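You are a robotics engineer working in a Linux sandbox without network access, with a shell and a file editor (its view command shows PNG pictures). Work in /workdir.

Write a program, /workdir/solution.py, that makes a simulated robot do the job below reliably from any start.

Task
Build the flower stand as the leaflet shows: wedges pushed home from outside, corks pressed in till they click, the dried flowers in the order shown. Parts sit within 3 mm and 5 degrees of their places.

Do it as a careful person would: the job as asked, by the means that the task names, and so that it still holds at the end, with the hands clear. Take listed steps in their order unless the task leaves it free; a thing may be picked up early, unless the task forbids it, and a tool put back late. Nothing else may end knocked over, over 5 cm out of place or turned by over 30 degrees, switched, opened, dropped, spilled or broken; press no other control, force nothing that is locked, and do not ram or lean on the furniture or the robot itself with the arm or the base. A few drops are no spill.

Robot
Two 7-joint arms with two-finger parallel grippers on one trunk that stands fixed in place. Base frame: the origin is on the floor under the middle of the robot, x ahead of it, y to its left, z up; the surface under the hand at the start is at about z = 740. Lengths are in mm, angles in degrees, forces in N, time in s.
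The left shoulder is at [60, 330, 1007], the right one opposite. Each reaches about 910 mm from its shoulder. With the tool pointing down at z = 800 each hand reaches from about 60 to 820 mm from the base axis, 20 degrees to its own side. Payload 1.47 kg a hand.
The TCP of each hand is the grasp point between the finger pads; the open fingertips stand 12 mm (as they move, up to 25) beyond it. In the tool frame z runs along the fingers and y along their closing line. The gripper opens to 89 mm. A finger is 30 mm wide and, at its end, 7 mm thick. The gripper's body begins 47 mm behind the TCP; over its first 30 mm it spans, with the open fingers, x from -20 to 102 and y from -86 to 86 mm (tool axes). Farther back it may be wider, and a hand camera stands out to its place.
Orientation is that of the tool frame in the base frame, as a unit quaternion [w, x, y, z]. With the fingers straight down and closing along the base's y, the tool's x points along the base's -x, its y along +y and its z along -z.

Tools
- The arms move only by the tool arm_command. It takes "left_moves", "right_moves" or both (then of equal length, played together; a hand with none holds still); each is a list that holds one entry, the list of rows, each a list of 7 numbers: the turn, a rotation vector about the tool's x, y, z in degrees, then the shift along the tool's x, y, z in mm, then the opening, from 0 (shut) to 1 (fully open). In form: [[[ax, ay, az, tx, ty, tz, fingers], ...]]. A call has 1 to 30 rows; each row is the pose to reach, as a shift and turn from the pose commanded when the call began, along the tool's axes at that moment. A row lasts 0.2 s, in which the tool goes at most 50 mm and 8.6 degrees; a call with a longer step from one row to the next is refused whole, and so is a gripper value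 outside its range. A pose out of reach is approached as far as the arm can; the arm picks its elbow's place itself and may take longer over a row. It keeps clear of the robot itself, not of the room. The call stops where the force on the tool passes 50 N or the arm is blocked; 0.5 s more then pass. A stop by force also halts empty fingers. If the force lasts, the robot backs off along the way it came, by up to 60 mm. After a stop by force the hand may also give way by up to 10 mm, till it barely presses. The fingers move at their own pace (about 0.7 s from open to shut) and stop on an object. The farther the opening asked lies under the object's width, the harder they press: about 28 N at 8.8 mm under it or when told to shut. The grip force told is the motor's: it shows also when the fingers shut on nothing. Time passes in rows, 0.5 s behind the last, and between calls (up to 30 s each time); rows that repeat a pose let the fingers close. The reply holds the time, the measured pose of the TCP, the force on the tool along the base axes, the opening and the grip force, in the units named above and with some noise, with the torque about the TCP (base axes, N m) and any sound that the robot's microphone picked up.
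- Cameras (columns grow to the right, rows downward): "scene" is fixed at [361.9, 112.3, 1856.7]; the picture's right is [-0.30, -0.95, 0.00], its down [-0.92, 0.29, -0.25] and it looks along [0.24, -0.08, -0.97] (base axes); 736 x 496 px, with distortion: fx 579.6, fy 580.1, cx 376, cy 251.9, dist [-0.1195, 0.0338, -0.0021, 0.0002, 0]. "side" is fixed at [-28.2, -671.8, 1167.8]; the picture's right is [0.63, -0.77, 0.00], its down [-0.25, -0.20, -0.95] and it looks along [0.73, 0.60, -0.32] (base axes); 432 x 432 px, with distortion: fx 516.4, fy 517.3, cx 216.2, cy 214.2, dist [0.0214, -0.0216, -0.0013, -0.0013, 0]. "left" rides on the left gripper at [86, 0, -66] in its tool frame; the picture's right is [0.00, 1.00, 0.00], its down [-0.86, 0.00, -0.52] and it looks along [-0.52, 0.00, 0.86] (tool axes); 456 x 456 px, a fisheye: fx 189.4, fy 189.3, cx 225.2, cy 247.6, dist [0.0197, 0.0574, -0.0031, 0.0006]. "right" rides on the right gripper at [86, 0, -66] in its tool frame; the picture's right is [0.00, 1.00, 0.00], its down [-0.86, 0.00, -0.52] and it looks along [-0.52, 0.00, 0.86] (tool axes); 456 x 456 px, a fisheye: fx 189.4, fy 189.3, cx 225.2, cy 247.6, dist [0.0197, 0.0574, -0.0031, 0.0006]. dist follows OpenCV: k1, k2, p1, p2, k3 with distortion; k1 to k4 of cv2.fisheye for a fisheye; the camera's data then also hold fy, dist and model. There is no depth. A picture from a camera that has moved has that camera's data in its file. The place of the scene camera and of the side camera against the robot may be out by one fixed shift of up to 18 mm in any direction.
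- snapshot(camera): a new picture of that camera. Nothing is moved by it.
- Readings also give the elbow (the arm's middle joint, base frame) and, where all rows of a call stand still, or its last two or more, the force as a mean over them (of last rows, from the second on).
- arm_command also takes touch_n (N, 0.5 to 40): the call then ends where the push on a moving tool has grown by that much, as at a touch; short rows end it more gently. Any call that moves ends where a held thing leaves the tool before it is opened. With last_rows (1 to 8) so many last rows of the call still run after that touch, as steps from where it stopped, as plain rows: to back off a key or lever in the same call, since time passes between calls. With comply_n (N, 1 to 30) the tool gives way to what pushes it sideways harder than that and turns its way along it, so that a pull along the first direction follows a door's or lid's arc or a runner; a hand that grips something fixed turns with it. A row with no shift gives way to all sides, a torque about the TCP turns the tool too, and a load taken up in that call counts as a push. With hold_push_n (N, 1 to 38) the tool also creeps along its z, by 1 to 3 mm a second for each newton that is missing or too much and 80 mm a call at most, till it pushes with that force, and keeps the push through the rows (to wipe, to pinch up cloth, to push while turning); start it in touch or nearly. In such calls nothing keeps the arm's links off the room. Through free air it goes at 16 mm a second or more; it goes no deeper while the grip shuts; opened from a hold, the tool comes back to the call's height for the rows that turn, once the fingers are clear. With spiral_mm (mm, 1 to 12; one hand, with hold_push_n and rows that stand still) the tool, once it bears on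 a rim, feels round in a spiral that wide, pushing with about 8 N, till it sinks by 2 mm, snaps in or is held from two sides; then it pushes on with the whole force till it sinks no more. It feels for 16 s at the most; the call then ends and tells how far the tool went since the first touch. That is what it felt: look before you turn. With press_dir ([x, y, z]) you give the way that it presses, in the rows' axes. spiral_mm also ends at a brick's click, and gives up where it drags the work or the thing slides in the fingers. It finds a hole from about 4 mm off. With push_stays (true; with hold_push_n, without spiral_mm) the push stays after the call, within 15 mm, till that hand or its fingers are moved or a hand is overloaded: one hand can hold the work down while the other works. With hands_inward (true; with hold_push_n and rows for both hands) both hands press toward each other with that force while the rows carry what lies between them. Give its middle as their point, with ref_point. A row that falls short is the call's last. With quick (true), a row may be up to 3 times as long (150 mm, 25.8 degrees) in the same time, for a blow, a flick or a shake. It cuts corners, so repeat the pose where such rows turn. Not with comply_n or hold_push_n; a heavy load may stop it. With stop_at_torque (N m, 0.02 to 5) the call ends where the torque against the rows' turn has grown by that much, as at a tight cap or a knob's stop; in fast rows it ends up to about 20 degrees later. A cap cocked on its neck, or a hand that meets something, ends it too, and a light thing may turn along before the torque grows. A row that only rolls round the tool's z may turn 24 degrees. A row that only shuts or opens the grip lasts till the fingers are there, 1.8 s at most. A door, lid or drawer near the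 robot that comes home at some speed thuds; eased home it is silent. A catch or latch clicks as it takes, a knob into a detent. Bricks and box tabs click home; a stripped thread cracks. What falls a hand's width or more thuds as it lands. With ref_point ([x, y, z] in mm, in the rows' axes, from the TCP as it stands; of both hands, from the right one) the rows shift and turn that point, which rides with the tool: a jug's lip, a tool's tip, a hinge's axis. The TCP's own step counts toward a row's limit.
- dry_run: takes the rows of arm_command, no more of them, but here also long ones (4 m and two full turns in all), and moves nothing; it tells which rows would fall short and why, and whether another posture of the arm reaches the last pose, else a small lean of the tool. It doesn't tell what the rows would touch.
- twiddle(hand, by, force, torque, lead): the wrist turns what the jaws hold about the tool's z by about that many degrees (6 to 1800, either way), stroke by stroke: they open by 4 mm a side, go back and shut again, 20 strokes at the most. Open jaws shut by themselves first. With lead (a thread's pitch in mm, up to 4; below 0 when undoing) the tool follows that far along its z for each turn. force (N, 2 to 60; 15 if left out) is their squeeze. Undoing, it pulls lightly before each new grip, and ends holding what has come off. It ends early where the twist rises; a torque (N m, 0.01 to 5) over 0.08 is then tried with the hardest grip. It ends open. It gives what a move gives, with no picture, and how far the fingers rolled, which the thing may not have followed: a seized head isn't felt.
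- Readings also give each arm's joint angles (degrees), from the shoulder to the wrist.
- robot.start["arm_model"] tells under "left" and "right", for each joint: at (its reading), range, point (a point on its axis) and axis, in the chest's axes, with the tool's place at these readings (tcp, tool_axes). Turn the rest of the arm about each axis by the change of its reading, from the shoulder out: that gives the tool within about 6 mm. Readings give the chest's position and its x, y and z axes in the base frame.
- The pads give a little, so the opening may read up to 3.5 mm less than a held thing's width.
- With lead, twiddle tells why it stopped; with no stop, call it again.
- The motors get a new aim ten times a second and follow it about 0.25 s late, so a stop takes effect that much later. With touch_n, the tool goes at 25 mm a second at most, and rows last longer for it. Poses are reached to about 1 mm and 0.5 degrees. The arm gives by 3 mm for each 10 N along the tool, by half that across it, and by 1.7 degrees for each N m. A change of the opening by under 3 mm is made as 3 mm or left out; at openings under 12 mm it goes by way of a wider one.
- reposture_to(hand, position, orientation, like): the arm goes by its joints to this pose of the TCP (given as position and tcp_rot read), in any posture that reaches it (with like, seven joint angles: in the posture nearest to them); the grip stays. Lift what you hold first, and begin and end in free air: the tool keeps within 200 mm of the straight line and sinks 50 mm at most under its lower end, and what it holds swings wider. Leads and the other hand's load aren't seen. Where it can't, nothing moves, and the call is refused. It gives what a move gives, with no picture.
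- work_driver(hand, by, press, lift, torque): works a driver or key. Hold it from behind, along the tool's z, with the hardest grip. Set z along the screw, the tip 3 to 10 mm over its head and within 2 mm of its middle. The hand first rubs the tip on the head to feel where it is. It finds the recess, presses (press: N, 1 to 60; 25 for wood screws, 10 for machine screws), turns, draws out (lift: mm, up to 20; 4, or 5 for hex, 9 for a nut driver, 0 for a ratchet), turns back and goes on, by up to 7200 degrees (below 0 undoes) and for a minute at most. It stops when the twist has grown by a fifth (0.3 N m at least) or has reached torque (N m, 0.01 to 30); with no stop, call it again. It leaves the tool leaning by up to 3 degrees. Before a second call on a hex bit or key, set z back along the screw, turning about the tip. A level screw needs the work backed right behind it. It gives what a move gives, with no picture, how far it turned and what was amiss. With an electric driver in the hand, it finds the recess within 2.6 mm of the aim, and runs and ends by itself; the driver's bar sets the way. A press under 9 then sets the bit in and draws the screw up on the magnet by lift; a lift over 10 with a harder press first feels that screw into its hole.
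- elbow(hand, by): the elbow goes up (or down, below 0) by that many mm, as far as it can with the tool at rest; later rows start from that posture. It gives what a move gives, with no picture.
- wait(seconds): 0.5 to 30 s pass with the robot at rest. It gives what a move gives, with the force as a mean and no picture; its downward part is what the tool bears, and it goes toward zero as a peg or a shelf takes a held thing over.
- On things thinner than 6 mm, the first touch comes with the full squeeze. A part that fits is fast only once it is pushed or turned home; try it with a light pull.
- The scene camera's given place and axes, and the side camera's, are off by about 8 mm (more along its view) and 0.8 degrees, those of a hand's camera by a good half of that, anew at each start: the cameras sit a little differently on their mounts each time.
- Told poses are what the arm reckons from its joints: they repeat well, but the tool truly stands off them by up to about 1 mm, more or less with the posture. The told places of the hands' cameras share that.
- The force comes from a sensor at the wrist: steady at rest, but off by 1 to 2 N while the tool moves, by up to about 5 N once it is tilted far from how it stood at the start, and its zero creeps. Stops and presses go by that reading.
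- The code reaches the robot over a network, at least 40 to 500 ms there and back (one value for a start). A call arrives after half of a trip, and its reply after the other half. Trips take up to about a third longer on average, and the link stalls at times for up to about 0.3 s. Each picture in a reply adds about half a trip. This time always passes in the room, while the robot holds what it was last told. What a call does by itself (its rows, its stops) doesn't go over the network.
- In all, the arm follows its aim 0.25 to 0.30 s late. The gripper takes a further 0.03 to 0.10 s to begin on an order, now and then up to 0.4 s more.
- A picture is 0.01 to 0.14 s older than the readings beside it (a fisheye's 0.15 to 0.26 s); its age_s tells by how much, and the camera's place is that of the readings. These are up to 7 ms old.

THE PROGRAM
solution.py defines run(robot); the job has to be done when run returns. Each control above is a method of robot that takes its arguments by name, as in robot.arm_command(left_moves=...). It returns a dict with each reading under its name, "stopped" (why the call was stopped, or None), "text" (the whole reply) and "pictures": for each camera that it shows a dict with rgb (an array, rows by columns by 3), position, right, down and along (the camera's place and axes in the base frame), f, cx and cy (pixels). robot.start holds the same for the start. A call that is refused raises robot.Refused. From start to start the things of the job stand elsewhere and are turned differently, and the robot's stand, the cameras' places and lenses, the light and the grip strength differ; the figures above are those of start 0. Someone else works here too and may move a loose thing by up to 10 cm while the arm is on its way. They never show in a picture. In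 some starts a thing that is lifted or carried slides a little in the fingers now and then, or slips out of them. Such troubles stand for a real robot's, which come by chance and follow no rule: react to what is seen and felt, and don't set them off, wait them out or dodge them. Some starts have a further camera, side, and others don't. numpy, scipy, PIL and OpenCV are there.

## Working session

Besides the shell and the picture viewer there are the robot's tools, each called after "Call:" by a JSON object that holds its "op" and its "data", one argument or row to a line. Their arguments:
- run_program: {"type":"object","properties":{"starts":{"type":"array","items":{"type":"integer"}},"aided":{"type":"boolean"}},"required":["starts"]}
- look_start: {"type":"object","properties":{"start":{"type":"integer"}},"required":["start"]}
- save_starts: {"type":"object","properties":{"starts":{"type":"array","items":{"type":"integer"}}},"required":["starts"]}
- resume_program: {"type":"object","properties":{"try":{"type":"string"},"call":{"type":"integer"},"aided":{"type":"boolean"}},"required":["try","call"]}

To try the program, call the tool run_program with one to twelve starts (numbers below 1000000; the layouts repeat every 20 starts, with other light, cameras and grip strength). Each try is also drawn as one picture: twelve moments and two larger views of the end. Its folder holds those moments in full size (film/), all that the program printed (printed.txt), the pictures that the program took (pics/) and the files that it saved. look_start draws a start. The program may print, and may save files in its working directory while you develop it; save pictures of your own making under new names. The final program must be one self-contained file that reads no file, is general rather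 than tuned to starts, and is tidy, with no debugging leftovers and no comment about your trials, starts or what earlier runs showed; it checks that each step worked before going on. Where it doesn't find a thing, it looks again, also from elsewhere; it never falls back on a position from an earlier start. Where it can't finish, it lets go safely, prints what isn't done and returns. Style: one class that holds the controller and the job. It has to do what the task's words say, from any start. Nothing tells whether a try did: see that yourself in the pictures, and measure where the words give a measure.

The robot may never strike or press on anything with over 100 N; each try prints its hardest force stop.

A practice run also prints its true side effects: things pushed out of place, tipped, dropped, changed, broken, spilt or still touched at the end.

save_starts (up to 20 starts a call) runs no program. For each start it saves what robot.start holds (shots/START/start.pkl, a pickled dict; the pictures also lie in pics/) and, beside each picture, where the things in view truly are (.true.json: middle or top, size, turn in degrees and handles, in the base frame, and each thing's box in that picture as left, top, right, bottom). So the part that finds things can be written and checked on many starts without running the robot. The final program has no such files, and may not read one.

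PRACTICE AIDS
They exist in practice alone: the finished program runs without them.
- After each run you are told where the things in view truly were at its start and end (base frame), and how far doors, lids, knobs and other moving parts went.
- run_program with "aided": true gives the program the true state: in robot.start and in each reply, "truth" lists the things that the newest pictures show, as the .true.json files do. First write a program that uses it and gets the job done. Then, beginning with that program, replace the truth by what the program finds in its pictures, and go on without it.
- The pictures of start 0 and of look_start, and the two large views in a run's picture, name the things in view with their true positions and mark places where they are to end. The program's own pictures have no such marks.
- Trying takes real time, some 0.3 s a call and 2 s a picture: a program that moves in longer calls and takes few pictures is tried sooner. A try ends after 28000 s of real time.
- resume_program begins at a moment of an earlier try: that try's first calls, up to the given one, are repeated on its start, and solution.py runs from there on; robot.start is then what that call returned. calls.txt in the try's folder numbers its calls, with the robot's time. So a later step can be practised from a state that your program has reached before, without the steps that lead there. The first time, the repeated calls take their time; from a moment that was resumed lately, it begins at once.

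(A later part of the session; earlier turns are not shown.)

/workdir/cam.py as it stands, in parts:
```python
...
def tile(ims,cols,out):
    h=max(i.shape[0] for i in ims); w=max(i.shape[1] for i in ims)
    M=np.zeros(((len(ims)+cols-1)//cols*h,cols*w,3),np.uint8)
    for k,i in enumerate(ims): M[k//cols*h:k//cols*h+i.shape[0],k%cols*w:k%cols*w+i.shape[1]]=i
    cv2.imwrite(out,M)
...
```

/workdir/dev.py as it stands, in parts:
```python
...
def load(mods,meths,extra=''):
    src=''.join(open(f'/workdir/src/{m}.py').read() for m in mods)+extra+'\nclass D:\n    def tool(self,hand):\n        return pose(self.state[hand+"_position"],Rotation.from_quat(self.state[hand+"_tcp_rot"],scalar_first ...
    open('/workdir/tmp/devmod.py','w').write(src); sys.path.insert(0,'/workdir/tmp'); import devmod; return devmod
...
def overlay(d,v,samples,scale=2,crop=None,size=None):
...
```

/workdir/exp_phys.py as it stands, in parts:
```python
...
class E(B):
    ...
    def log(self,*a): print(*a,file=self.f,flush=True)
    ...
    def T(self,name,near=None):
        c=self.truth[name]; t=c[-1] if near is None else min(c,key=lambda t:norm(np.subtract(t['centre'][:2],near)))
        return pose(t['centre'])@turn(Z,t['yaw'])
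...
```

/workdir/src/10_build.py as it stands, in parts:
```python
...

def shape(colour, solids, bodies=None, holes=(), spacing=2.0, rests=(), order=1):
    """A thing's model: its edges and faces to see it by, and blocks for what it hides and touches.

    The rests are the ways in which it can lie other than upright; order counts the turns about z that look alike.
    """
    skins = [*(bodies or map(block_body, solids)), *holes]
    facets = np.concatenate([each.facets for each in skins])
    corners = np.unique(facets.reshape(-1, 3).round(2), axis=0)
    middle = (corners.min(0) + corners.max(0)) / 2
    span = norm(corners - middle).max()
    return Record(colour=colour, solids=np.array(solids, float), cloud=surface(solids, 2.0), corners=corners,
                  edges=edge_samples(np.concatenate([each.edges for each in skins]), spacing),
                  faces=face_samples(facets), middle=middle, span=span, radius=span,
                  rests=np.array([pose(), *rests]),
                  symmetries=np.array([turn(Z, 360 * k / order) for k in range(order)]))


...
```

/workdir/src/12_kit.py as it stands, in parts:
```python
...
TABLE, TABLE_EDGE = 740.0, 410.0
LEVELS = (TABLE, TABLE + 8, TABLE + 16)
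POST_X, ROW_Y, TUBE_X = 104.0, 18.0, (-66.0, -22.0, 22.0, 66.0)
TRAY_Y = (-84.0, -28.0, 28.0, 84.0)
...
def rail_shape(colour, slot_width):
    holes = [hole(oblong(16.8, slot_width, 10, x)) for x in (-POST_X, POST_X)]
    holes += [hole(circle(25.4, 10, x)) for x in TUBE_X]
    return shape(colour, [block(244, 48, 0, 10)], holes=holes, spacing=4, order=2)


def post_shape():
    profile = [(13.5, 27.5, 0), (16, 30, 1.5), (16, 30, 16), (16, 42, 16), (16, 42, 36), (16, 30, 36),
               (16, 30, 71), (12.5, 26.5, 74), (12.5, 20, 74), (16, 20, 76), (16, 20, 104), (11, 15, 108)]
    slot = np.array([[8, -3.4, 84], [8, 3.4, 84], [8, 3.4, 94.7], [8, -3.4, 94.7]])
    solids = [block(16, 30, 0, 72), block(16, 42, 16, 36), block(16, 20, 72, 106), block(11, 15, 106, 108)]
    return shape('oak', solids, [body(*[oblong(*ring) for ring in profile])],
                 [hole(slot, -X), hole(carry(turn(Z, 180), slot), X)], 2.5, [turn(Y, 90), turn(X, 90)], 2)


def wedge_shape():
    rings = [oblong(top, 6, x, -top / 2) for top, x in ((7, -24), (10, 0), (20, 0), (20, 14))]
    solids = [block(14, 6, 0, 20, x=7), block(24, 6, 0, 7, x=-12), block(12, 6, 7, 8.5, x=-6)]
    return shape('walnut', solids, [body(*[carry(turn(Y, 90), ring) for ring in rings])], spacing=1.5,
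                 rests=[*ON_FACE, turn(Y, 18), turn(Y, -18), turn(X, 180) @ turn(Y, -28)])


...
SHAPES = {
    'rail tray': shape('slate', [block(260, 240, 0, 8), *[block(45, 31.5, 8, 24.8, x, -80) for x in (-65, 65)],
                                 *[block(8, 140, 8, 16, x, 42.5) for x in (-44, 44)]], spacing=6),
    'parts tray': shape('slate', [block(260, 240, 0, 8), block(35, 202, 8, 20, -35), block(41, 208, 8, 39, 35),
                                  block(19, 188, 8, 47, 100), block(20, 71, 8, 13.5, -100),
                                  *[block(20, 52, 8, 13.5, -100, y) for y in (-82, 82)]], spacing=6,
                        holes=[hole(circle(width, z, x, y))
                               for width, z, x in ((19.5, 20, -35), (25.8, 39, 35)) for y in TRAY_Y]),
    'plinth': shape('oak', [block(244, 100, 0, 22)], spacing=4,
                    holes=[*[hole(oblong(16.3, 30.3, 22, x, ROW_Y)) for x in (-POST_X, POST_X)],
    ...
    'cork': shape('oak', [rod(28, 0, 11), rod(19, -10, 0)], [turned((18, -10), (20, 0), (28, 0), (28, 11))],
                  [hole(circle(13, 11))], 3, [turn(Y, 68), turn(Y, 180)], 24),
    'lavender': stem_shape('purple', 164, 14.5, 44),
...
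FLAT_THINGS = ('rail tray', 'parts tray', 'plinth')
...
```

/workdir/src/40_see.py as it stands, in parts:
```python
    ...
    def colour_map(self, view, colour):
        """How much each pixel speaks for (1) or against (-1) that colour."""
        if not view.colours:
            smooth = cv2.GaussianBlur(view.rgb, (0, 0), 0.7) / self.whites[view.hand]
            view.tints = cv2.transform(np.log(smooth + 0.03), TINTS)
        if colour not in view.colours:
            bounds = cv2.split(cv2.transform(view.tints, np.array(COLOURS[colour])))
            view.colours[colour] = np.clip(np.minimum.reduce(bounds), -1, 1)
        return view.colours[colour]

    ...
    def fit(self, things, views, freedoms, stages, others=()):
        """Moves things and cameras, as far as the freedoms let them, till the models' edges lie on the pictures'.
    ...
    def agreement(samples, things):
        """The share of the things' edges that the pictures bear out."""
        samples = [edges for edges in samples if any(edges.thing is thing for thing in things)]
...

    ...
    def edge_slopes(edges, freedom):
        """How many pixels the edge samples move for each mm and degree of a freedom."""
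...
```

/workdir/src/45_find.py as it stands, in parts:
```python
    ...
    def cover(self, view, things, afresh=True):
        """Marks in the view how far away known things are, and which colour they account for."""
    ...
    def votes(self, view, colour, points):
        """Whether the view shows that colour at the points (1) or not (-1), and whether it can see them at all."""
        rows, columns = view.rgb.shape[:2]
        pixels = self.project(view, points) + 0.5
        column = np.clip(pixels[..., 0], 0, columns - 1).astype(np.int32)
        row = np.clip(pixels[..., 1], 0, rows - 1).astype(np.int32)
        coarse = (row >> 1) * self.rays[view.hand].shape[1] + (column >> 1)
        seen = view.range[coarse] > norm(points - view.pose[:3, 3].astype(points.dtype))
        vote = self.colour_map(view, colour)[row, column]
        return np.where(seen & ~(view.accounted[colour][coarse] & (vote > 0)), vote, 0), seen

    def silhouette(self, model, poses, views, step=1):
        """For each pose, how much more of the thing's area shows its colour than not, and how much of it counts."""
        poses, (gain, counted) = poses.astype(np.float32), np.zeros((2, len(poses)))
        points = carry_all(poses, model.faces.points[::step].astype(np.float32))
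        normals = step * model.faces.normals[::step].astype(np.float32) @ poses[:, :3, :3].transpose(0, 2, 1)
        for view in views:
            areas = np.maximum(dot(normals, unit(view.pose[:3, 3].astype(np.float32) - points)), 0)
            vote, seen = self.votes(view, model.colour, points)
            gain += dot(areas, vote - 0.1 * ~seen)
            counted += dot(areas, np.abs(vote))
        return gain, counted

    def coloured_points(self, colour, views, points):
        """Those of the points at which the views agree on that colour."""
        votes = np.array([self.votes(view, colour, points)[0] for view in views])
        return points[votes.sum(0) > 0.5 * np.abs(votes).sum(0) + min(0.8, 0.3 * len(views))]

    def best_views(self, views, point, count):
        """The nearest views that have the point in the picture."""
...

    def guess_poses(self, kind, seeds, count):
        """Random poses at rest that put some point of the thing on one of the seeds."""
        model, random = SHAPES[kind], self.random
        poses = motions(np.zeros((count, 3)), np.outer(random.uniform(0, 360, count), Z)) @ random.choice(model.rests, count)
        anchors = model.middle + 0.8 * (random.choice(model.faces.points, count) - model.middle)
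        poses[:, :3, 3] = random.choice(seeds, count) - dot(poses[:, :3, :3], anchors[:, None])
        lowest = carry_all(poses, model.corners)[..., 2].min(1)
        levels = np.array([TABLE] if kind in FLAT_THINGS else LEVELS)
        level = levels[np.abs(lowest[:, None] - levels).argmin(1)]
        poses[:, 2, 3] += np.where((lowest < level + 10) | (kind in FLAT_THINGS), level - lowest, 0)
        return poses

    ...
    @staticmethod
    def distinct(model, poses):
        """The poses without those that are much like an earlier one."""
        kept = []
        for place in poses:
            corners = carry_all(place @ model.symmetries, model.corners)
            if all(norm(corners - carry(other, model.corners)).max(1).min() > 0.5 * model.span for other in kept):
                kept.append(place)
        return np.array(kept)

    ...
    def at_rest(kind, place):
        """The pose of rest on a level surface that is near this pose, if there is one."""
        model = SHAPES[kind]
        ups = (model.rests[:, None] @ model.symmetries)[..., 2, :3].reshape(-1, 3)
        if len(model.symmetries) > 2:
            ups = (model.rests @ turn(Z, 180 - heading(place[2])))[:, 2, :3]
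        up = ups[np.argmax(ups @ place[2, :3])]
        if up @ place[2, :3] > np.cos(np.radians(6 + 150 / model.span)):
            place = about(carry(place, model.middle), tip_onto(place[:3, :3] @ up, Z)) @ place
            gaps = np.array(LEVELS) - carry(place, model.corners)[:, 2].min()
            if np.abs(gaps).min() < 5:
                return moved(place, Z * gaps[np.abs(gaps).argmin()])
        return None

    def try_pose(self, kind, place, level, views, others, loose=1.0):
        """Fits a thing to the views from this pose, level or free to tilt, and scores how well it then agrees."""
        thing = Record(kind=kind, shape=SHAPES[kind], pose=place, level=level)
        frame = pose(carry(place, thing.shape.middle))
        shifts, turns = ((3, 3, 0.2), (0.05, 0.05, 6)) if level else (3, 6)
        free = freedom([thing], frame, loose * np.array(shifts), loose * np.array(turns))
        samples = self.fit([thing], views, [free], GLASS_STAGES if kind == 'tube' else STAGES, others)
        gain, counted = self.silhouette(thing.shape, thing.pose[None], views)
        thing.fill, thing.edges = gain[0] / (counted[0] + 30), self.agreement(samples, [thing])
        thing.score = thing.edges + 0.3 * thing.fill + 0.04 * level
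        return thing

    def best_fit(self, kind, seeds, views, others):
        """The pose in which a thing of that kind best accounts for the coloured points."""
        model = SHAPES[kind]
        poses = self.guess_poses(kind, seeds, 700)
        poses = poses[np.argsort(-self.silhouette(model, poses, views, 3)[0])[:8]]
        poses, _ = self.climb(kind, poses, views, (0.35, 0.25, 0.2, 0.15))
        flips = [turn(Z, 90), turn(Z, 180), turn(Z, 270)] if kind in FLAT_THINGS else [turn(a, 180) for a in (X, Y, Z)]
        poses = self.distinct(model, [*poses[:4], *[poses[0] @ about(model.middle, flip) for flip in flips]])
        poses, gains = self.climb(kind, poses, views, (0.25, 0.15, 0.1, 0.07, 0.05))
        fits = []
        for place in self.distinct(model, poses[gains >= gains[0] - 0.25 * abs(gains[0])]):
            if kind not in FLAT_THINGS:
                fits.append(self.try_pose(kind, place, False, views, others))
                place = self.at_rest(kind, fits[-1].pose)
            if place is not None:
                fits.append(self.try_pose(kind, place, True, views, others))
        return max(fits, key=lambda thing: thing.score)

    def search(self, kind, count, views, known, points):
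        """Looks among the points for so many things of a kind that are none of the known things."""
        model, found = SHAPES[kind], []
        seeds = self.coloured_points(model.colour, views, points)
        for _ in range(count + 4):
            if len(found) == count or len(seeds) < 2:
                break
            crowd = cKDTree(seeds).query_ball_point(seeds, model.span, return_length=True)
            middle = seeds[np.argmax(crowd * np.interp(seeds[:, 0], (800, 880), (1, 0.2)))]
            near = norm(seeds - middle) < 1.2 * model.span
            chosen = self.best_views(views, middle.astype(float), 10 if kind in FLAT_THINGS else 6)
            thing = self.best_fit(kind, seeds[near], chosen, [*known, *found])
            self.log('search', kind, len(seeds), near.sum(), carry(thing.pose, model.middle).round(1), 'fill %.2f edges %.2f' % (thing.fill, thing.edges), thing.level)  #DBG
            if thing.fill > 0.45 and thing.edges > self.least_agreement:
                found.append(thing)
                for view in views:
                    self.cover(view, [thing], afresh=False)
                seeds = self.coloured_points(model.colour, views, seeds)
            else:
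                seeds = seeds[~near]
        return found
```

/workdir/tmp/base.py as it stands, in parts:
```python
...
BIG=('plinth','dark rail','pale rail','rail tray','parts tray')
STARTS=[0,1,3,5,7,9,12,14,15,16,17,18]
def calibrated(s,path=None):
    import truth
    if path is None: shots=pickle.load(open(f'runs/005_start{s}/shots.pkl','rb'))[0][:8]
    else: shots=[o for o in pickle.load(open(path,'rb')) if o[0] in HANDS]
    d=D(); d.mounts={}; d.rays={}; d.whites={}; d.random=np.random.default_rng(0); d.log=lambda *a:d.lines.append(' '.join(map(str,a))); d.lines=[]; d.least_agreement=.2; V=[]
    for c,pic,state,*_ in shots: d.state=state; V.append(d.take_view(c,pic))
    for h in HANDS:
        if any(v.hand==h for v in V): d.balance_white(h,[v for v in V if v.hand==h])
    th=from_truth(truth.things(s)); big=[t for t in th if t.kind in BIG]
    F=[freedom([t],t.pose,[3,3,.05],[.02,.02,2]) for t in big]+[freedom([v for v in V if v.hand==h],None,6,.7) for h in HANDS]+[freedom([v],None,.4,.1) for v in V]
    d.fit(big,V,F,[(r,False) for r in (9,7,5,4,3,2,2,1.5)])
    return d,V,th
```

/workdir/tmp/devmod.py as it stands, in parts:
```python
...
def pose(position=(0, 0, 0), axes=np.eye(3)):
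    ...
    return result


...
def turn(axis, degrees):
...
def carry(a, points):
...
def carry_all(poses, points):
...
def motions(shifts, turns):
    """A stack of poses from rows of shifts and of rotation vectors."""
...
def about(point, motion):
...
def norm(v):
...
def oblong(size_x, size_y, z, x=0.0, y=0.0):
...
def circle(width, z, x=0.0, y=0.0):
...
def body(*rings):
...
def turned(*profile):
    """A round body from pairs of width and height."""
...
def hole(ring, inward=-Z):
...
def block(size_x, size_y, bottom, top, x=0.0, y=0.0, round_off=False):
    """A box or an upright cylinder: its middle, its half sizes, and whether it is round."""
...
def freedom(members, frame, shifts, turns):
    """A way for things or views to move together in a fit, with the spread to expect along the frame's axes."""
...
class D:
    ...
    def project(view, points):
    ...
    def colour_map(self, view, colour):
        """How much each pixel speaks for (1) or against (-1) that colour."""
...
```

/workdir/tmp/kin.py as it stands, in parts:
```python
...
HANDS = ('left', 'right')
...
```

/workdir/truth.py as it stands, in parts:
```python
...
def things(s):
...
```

View /workdir/tmp/a.png

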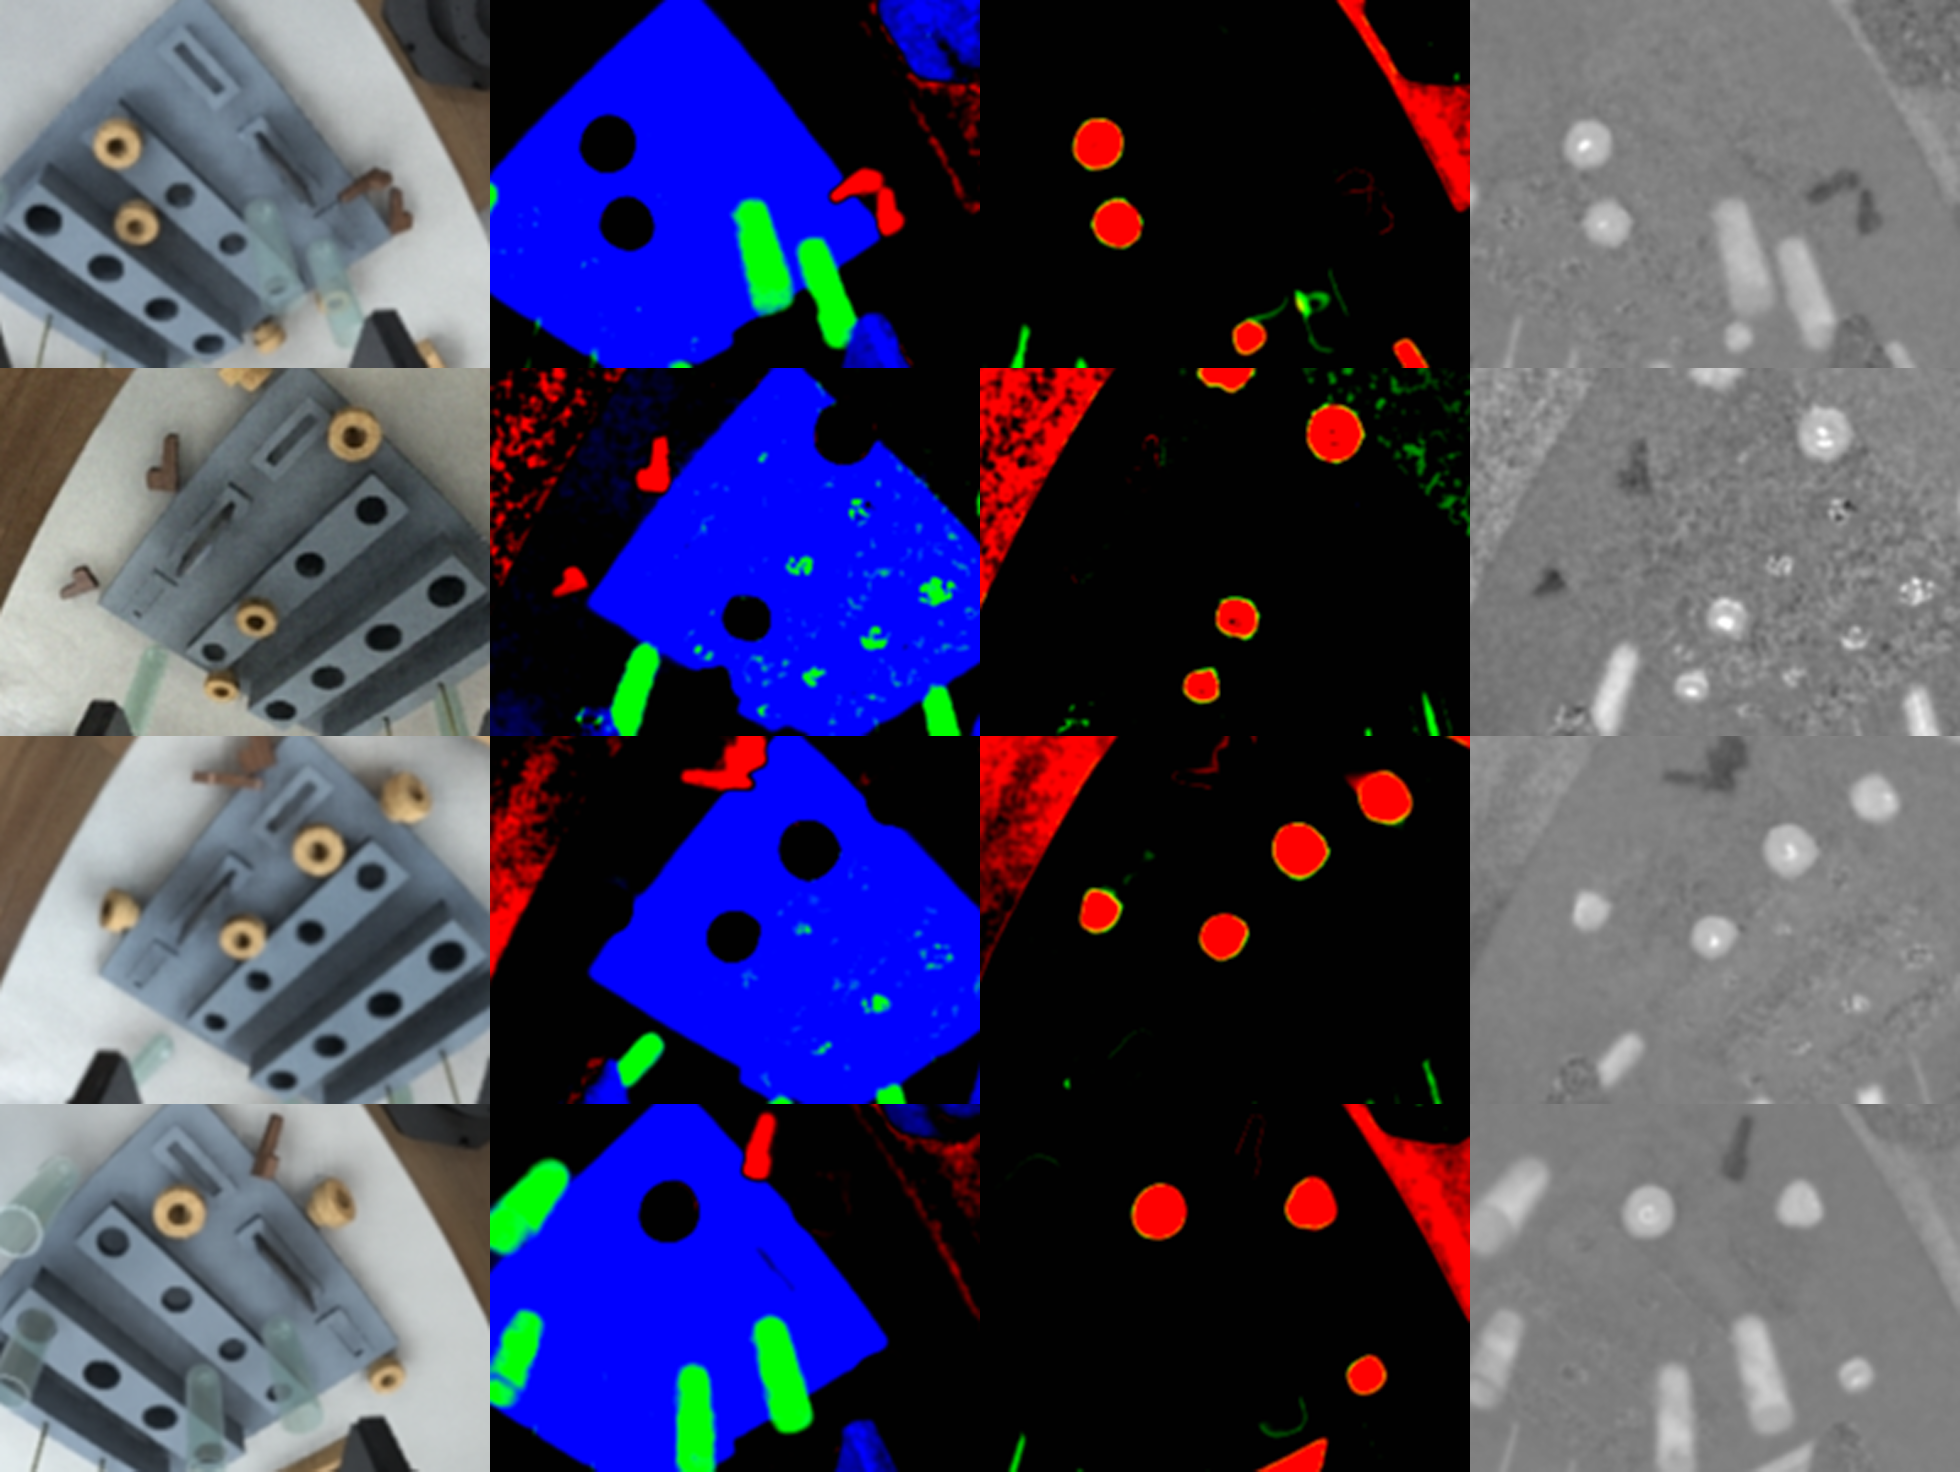

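```bash
cd /workdir; python3 - <<'E'
s=open('/workdir/src/45_find.py').read()
s=s.replace("""        seen = view.range[coarse] > norm(points - view.pose[:3, 3].astype(points.dtype))
        vote = self.colour_map(view, colour)[row, column]
        return np.where(seen & ~(view.accounted[colour][coarse] & (vote > 0)), vote, 0), seen
""","""        distance = norm(points - view.pose[:3, 3].astype(points.dtype))
        seen, sharpness = view.range[coarse] > distance, np.minimum(1, 300 / distance) ** 4
        vote = self.colour_map(view, colour)[row, column]
        return sharpness * np.where(seen & ~(view.accounted[colour][coarse] & (vote > 0)), vote, 0), sharpness * ~seen
""").replace("and whether it can see them at all.","and whether they are hidden from it.")
s=s.replace("""            vote, seen = self.votes(view, model.colour, points)
            gain += dot(areas, vote - 0.1 * ~seen)""","""            vote, hidden = self.votes(view, model.colour, points)
            gain += dot(areas, vote - 0.1 * hidden)""")
s=s.replace("0.5 * np.abs(votes).sum(0) + min(0.8, 0.3 * len(views))]","0.4 * np.abs(votes).sum(0) + min(0.7, 0.3 * len(views))]")
s=s.replace("""        levels = np.array([TABLE] if kind in FLAT_THINGS else LEVELS)
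""","""        levels = TABLE + model.levels
""").replace("gaps = np.array(LEVELS) - carry","gaps = TABLE + model.levels - carry")
s=s.replace("thing.score = thing.edges + 0.3 * thing.fill + 0.04 * level","thing.score = thing.edges + 0.3 * thing.fill + 0.07 * level - 0.15 * (thing.pose[2, 2] < -0.5)")
a=s.index("    def search(")
s=s[:a]+'''    def search(self, kind, count, views, known, points):
        """Looks among the points for so many things of a kind that are none of the known things."""
        model, found, doubtful = SHAPES[kind], [], []
        seeds = self.coloured_points(model.colour, views, points)
        for _ in range(count + 4):
            if len(found) == count or len(seeds) < 2:
                break
            crowd = cKDTree(seeds).query_ball_point(seeds, model.span, return_length=True)
            middle = seeds[np.argmax(crowd * np.interp(seeds[:, 0], (780, 860), (1, 0.1)))]
            near = norm(seeds - middle) < 1.2 * model.span
            chosen = self.best_views(views, middle.astype(float), 10 if kind in FLAT_THINGS else 6)
            thing = self.best_fit(kind, seeds[near], chosen, [*known, *found])
            self.log('search', kind, len(seeds), near.sum(), carry(thing.pose, model.middle).round(1), 'fill %.2f edges %.2f' % (thing.fill, thing.edges), thing.level)  #DBG
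            if thing.fill > 0.4 and thing.edges > self.sure:
                found.append(thing)
                for view in views:
                    self.cover(view, [thing], afresh=False)
                seeds = self.coloured_points(model.colour, views, seeds)
            else:
                doubtful += [thing] * bool(thing.fill > 0.3 and thing.edges > 0.6 * self.sure)
                seeds = seeds[~near]
        for thing in sorted(doubtful, key=lambda each: -each.score):
            if len(found) < count and all(norm(self.middle(thing) - self.middle(other)) > model.span for other in found):
                found.append(thing)
                for view in views:
                    self.cover(view, [thing], afresh=False)
        return found

    @staticmethod
    def middle(thing):
        return carry(thing.pose, thing.shape.middle)
'''
open('/workdir/src/45_find.py','w').write(s)
s=open('/workdir/src/10_build.py').read()
s=s.replace("rests=(), order=1):","rests=(), order=1, levels=(0, 8)):").replace("rests=np.array([pose(), *rests]),","rests=np.array([pose(), *rests]), levels=np.array(levels),")
s=s.replace("""    The rests are the ways in which it can lie other than upright; order counts the turns about z that look alike.
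""","""    The rests are the ways in which it can lie other than upright, the levels the heights over the table at which it
    may do so; order counts the turns about z after which it looks the same.
""")
open('/workdir/src/10_build.py','w').write(s)
s=open('/workdir/src/12_kit.py').read()
s=s.replace("LEVELS = (TABLE, TABLE + 8, TABLE + 16)\n","")
s=s.replace("spacing=4, order=2)","spacing=4, order=2, levels=(0, 16))").replace("spacing=6),","spacing=6, levels=[0]),").replace("spacing=6,\n","spacing=6, levels=[0],\n").replace("0, 22)], spacing=4,","0, 22)], spacing=4, levels=[0],")
s=s.replace("turn(Y, 180)], 24),","turn(Y, 180)], 24, (0, 8, 10)),").replace("turn(Y, -28)])","turn(Y, -28)],\n                 levels=(0, 8, 90))")
open('/workdir/src/12_kit.py','w').write(s)
s=open('/workdir/tmp/base.py').read()
s=s.replace("d.least_agreement=.2","d.sure=.4")
open('/workdir/tmp/base.py','w').write(s)
E
cat > tmp/cl.py <<'E'
exec(open('tmp/base.py').read())
d,V,th=calibrated(0,'runs/003_start0/shots.pkl'); known=[t for t in th if t.kind in BIG]
sh=pickle.load(open('runs/003_start0/shots.pkl','rb')); idx=[i for i,o in enumerate(sh) if o[0] in HANDS]; W=dict(zip(idx,V))
ims=[]
def ball(c,r): g=np.stack(np.meshgrid(*[np.arange(-r,r+1,4)]*3),-1).reshape(-1,3)+c; return g[g[:,2]>742].astype(np.float32)
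for kind,c,vs,r in (('post',(739,157,794),(12,13),50),('wedge',(457,-296,750),(20,21),24),('cork',(657,-412,752),(24,),22),('cork',(603,-400,752),(24,22),22),('tube',(458,-356,786),(20,21),50)):
    U=d.best_views([v for v in V if v.hand==W[vs[0]].hand],np.array(c,float),7)
    for v in U: d.cover(v,known)
    f=d.search(kind,1,U,known,ball(c,r))[0]; print(kind,d.middle(f),f.pose[2,:3],f.level,round(f.edges,2),'low',carry(f.pose,f.shape.corners)[:,2].min().round(1))
    sm=d.fit([f],U,[freedom([f],pose(d.middle(f)),.01,.01)],[(1.5,kind=='tube')],known)
    for v in U[:3]:
        p=d.project(v,d.middle(f)); ims.append(overlay(d,v,sm,crop=(p,1.25*f.shape.span*189/norm(v.pose[:3,3]-d.middle(f))),size=395))
tile(ims,5,'tmp/a.png')
E
python3 -c "import sys; sys.path.insert(0,'.'); exec(open('tmp/cl.py').read())"
```

```text
post [738.61 156.94 794.13] [-0. -0.  1.] True 0.63 low 740.1
wedge [ 457.02 -296.35  750.03] [-0. -0.  1.] True 0.7 low 740.0
cork [ 653.96 -411.13  752.5 ] [ 0.19 -0.39  0.9 ] False 0.25 low 739.1
cork [ 603.53 -399.84  750.55] [ 0. -0.  1.] True 0.63 low 740.0
tube [ 458.41 -355.42  785.95] [-0. -0.  1.] True 0.39 low 739.9
```

View /workdir/tmp/a.png

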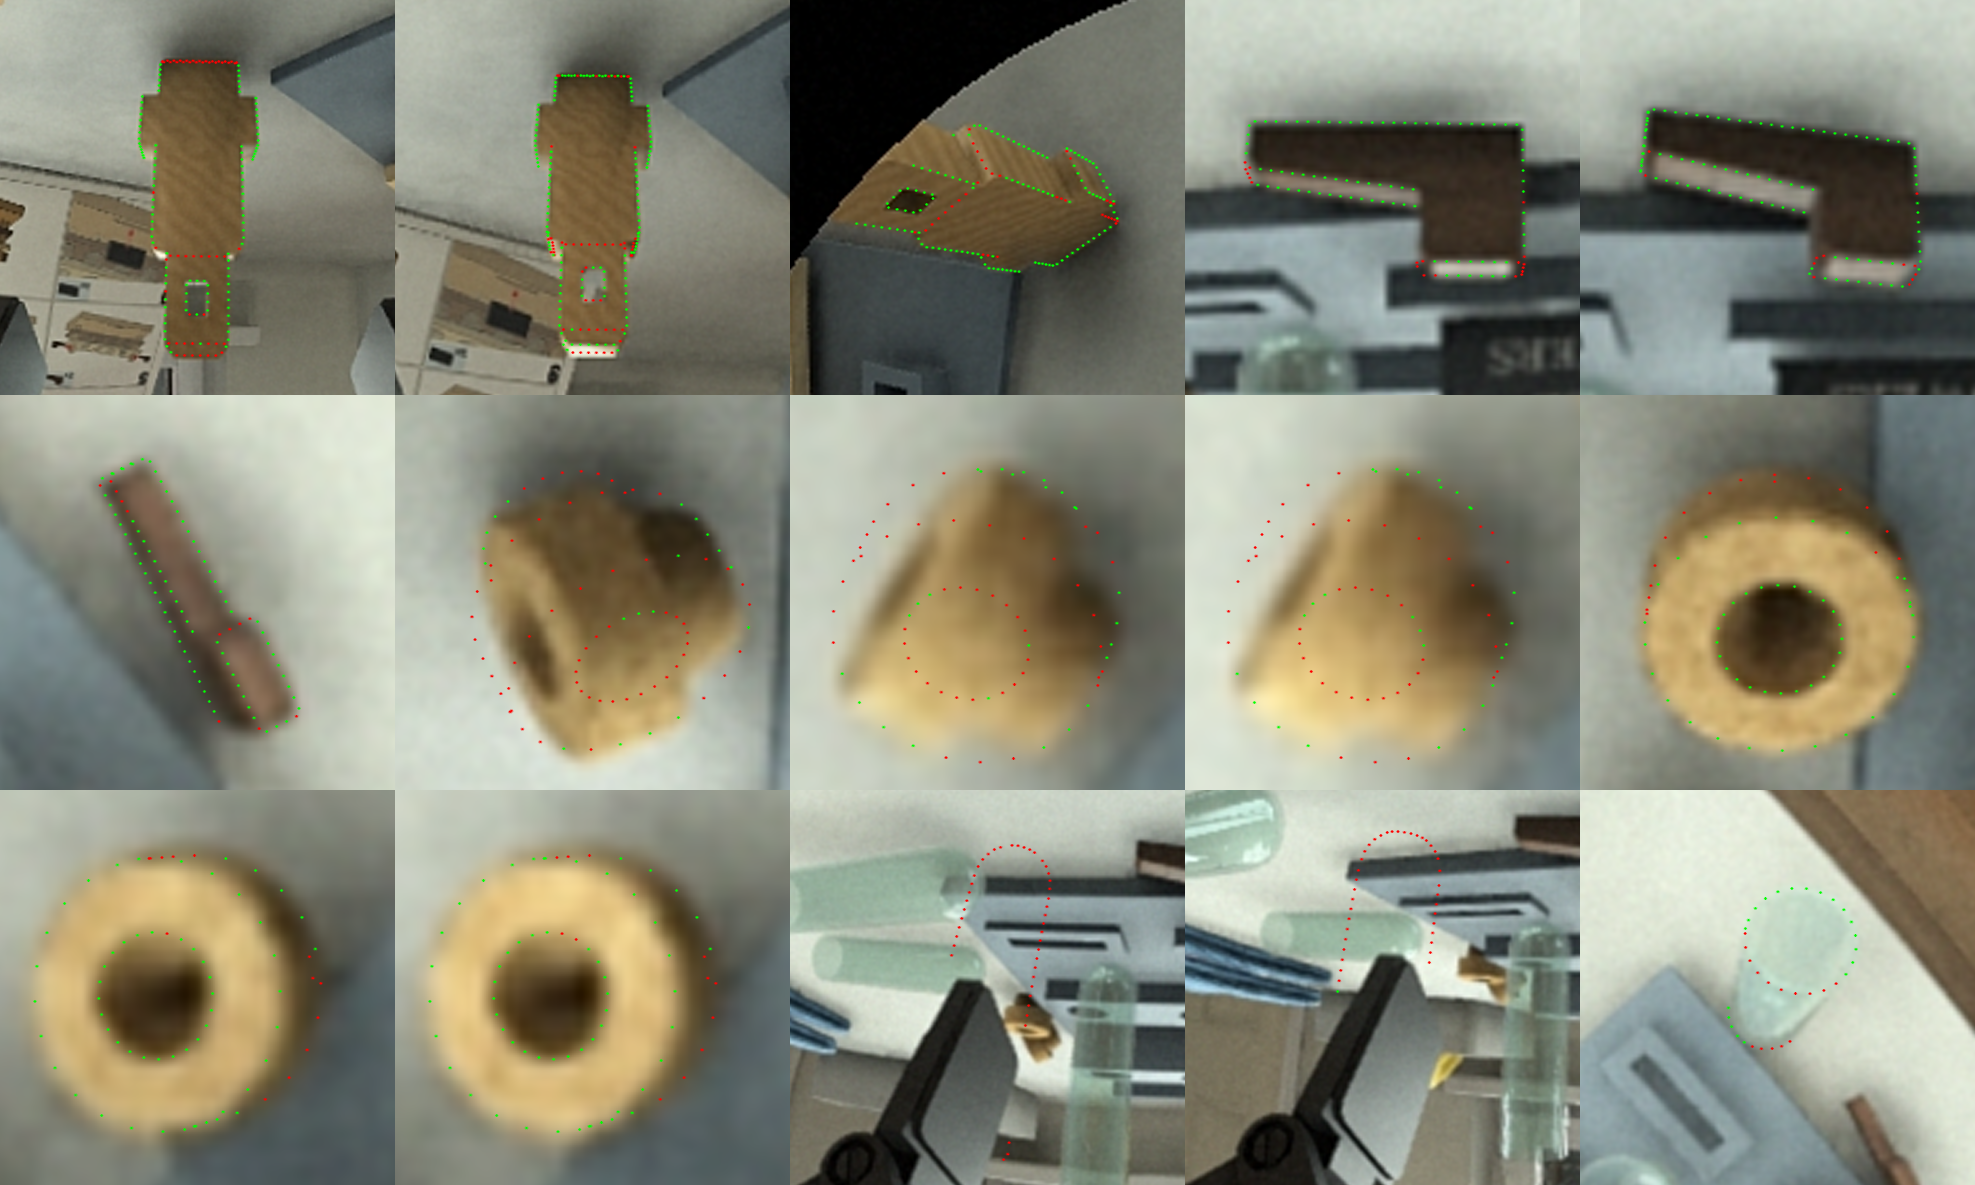

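```bash
cd /workdir; python3 - <<'E'
s=open('/workdir/src/45_find.py').read()
a=s.index("    def guess_poses"); b=s.index("    @staticmethod\n    def distinct")
s=s[:a]+'''    def guess_poses(self, kind, rest, seeds, count):
        """Random poses in that way of resting which put some point of the thing on one of the seeds."""
        model, random = SHAPES[kind], self.random
        poses = motions(np.zeros((count, 3)), np.outer(random.uniform(0, 360, count), Z)) @ rest
        anchors = model.middle + 0.8 * (random.choice(model.faces.points, count) - model.middle)
        poses[:, :3, 3] = random.choice(seeds, count) - dot(poses[:, :3, :3], anchors[:, None])
        lowest = poses[:, 2, 3] + carry(rest, model.corners)[:, 2].min()
        level = TABLE + model.levels[np.abs(lowest[:, None] - TABLE - model.levels).argmin(1)]
        poses[:, 2, 3] += np.where((lowest < level + 10) | (kind in FLAT_THINGS), level - lowest, 0)
        return poses

    def climb(self, kind, poses, views, sizes, tilting):
        """Improves each pose by random steps of falling size, for the thing's silhouette to match the views."""
        model, trials = SHAPES[kind], 20
        for size in sizes:
            steps = self.random.normal(size=(len(poses), trials, 6)) * self.random.random((len(poses), trials, 1))
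            steps[:, 0] = steps[:, :trials // 2, 2:5] = 0
            steps = size * model.span * steps.reshape(-1, 6) * [1, 1, kind not in FLAT_THINGS, tilting, tilting, 1]
            tried = np.repeat(poses, trials, 0)
            middles = carry_all(tried, model.middle[None])[:, 0]
            tried[:, :3, 3] -= middles
            tried = motions(middles + steps[:, :3], steps[:, 3:] * 80 / model.span) @ tried
            tried[:, 2, 3] += np.maximum(0, TABLE - carry_all(tried, model.corners)[..., 2].min(1))
            gains = self.silhouette(model, tried, views, 2 if size > 0.1 else 1)[0].reshape(-1, trials)
            poses = tried[np.arange(len(poses)) * trials + gains.argmax(1)]
        order = np.argsort(-gains.max(1))
        return poses[order], gains.max(1)[order]

'''+s[b:]
a=s.index("    def best_fit"); b=s.index("    def search(")
s=s[:a]+'''    def best_fit(self, kind, seeds, views, others):
        """The pose in which a thing of that kind best accounts for the coloured points."""
        model, flat, poses = SHAPES[kind], kind in FLAT_THINGS, []
        for rest in model.rests:
            guesses = self.guess_poses(kind, rest, seeds, 300)
            poses += list(guesses[np.argsort(-self.silhouette(model, guesses, views, 3)[0])[:4]])
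        poses, gains = self.climb(kind, np.array(poses), views, (0.35, 0.25, 0.2, 0.12), False)
        poses = self.distinct(model, poses[gains >= gains[0] - 0.5 * abs(gains[0])])[:6]
        flips = [turn(Z, angle) for angle in (90, 180, 270)] if flat else [turn(axis, 180) for axis in (X, Y, Z)]
        poses = self.distinct(model, [*poses, *[poses[0] @ about(model.middle, flip) for flip in flips]])
        poses, gains = self.climb(kind, poses, views, (0.2, 0.12, 0.08, 0.05), False)
        if not flat:
            tilted, more = self.climb(kind, poses[:3], views, (0.25, 0.2, 0.15, 0.1, 0.07, 0.05), True)
            poses, gains = np.r_[poses, tilted], np.r_[gains, more]
        fits = []
        for place in self.distinct(model, poses[gains >= gains.max() - 0.25 * abs(gains.max())], 0.25)[:8]:
            if not flat:
                fits.append(self.try_pose(kind, place, False, views, others))
                place = self.at_rest(kind, fits[-1].pose)
            if place is not None:
                fits.append(self.try_pose(kind, place, True, views, others))
        return max(fits, key=lambda thing: thing.score)

'''+s[b:]
s=s.replace("def distinct(model, poses):","def distinct(model, poses, share=0.5):").replace("> 0.5 * model.span for other","> share * model.span for other")
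open('/workdir/src/45_find.py','w').write(s)
s=open('/workdir/src/40_see.py').read()
s=s.replace("""            view.colours[colour] = np.clip(np.minimum.reduce(bounds), -1, 1)
""","""            votes = np.clip(np.minimum.reduce(bounds), -1, 1)
            bleeds = colour in ('oak', 'yellow', 'crimson')
            view.colours[colour] = (votes + cv2.erode(votes, None)) / 2 if bleeds else votes
""")
open('/workdir/src/40_see.py','w').write(s)
s=open('/workdir/src/12_kit.py').read()
a=s.index("    profile = [(13.5"); b=s.index("    slot = np")
s=s[:a]+"""    profile = [(27, 0), (30, 1.5), (30, 16), (42, 16), (42, 36), (30, 36), (30, 71.5), (25, 74), (20, 74),
               (20, 105), (14, 108)]
"""+s[b:]
s=s.replace("[body(*[oblong(*ring) for ring in profile])]","[body(*[oblong(16, *ring) for ring in profile])]").replace("block(11, 15, 106, 108)","block(16, 14, 106, 108)")
open('/workdir/src/12_kit.py','w').write(s)
E
cat > tmp/cork.py <<'E'
exec(open('tmp/base.py').read())
def mesh(step,zs): return np.stack(np.meshgrid(np.arange(415,800,step),np.arange(-650,100,step),zs),-1).reshape(-1,3).astype(np.float32)
data=[]
for s,path in [(0,'runs/003_start0/shots.pkl')]+[(s,None) for s in STARTS]:
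    d,V,th=calibrated(s,path); known=[t for t in th if t.kind in BIG or t.upright]; V=[v for v in V if v.hand=='right']
    for v in V: d.cover(v,known)
    for f in d.search('cork',4,V,known,mesh(6,[755,765])):
        U=d.best_views(V,d.middle(f),3); tilt=np.degrees(np.arccos(np.clip(f.pose[2,2],-1,1)))
        if f.edges>.35: data.append((d,f,U,known,tilt))
print(sorted(round(o[4]) for o in data))
p=dict(D=28.,h=11.,w0=18.,w1=20.,l=10.,hole=13.)
mk=lambda p:shape('oak',[rod(28,0,11),rod(18,-8,0)],[turned((p['w0'],-p['l']),(p['w1'],0),(p['D'],0),(p['D'],p['h']))],[hole(circle(p['hole'],p['h']))],3)
for it in range(6):
    S=mk(p); dS={k:mk({**p,k:p[k]+.002}) for k in p}; H=np.eye(6)/9; b=np.zeros(6); ag=[]
    for d,f,U,known,tilt in data:
        f.shape=S; F=[freedom([f],pose(d.middle(f)),2,5)]; sm=d.fit([f],U,F,[(2,False)]*3,known); ag.append(d.agreement(sm,[f]))
        A=np.concatenate([d.edge_slopes(e,F[0]) for e in sm]); r=np.concatenate([e.offset for e in sm]); w=np.concatenate([e.clear*e.trust for e in sm])/(1+(r/1.)**2)**2
        B=np.concatenate([np.stack([dot(((dS[k].edges.points-S.edges.points)[e.chosen]/.002)@f.pose[:3,:3].T,e.across) if len(dS[k].edges.points)==len(S.edges.points) else 0*e.offset for k in p],1) for e in sm])
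        AA=(A.T*w)@A+np.diag(F[0].spread**-2.); AB=(A.T*w)@B; K=np.linalg.solve(AA,AB); H+=(B.T*w)@B-AB.T@K; b+=(B.T*w)@r-K.T@((A.T*w)@r)
    for k,x in zip(list(p),np.linalg.solve(H,b)): p[k]+=x
    print({k:round(float(v),1) for k,v in p.items()},np.mean(ag).round(3))
print([(round(np.degrees(np.arccos(np.clip(f.pose[2,2],-1,1)))),round(carry(f.pose,f.shape.corners)[:,2].min()-740,1),round(f.pose[2,3]-740,1)) for d,f,*_ in data])
ims=[]
for d,f,U,known,tilt in [o for o in data if o[4]>30][:6]:
    sm=d.fit([f],U,[freedom([f],pose(d.middle(f)),.01,.01)],[(1.5,False)],known)
    for v in U[:2]: ims.append(overlay(d,v,sm,crop=(d.project(v,d.middle(f)),24*189/norm(v.pose[:3,3]-d.middle(f))),size=250))
tile(ims,6,'tmp/a.png')
E
python3 -c "import sys; sys.path.insert(0,'.'); exec(open('tmp/cork.py').read())" | sed 's/np.float64//g'
```

```text
[0, 0, 0, 0, 0, 0, 0, 0, 0, 0, 0, 0, 0, 0, 0, 0, 0, 0, 0, 0, 0, 0, 0, 0, 0, 0, 0, 0, 0, 0, 0, 0, 0, 0, 30, 57, 59, 62, 62, 63, 63, 68, 68, 68, 68, 68, 68]
{'D': 28.2, 'h': 11.0, 'w0': 17.6, 'w1': 20.6, 'l': 9.4, 'hole': 12.6} 0.604
{'D': 28.2, 'h': 11.0, 'w0': 17.4, 'w1': 21.0, 'l': 9.3, 'hole': 12.4} 0.616
{'D': 28.3, 'h': 10.9, 'w0': 17.1, 'w1': 21.6, 'l': 9.3, 'hole': 12.3} 0.62
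{'D': 28.3, 'h': 10.9, 'w0': 16.8, 'w1': 22.2, 'l': 9.3, 'hole': 12.3} 0.621
{'D': 28.3, 'h': 10.9, 'w0': 16.6, 'w1': 22.8, 'l': 9.4, 'hole': 12.2} 0.622
{'D': 28.3, 'h': 10.9, 'w0': 16.3, 'w1': 23.7, 'l': 9.5, 'hole': 12.2} 0.623
[(3, (0.5), (10.3)), (1, (0.5), (10.0)), (1, (10.2), (19.7)), (2, (0.9), (10.6)), (2, (1.2), (10.9)), (1, (10.4), (19.9)), (1, (9.2), (18.8)), (62, (0.3), (12.8)), (2, (1.3), (11.1)), (3, (9.0), (18.8)), (1, (1.5), (11.1)), (61, (0.7), (13.1)), (1, (10.1), (19.7)), (62, (0.1), (12.6)), (3, (9.6), (19.4)), (2, (10.2), (19.9)), (28, (-2.4), (9.8)), (65, (0.1), (12.9)), (2, (9.1), (18.8)), (60, (0.9), (13.1)), (69, (-1.1), (12.1)), (1, (0.9), (10.5)), (62, (0.3), (12.8)), (58, (0.9), (12.9)), (1, (10.2), (19.8)), (3, (9.2), (19.1)), (1, (9.1), (18.7)), (1, (10.2), (19.7)), (9, (-0.3), (10.3)), (2, (7.4), (17.1)), (3, (0.6), (10.5)), (0, (-0.5), (9.0)), (62, (0.4), (12.9)), (62, (0.4), (12.8)), (1, (10.3), (19.8)), (5, (-0.9), (9.2)), (2, (9.1), (18.8)), (2, (9.2), (18.9)), (3, (-0.5), (9.3)), (62, (0.9), (13.4)), (62, (0.4), (12.9)), (2, (10.1), (19.7)), (5, (-3.4), (6.7)), (3, (1.2), (11.0)), (2, (0.8), (10.6)), (3, (0.3), (10.1)), (1, (10.5), (20.1))]
```

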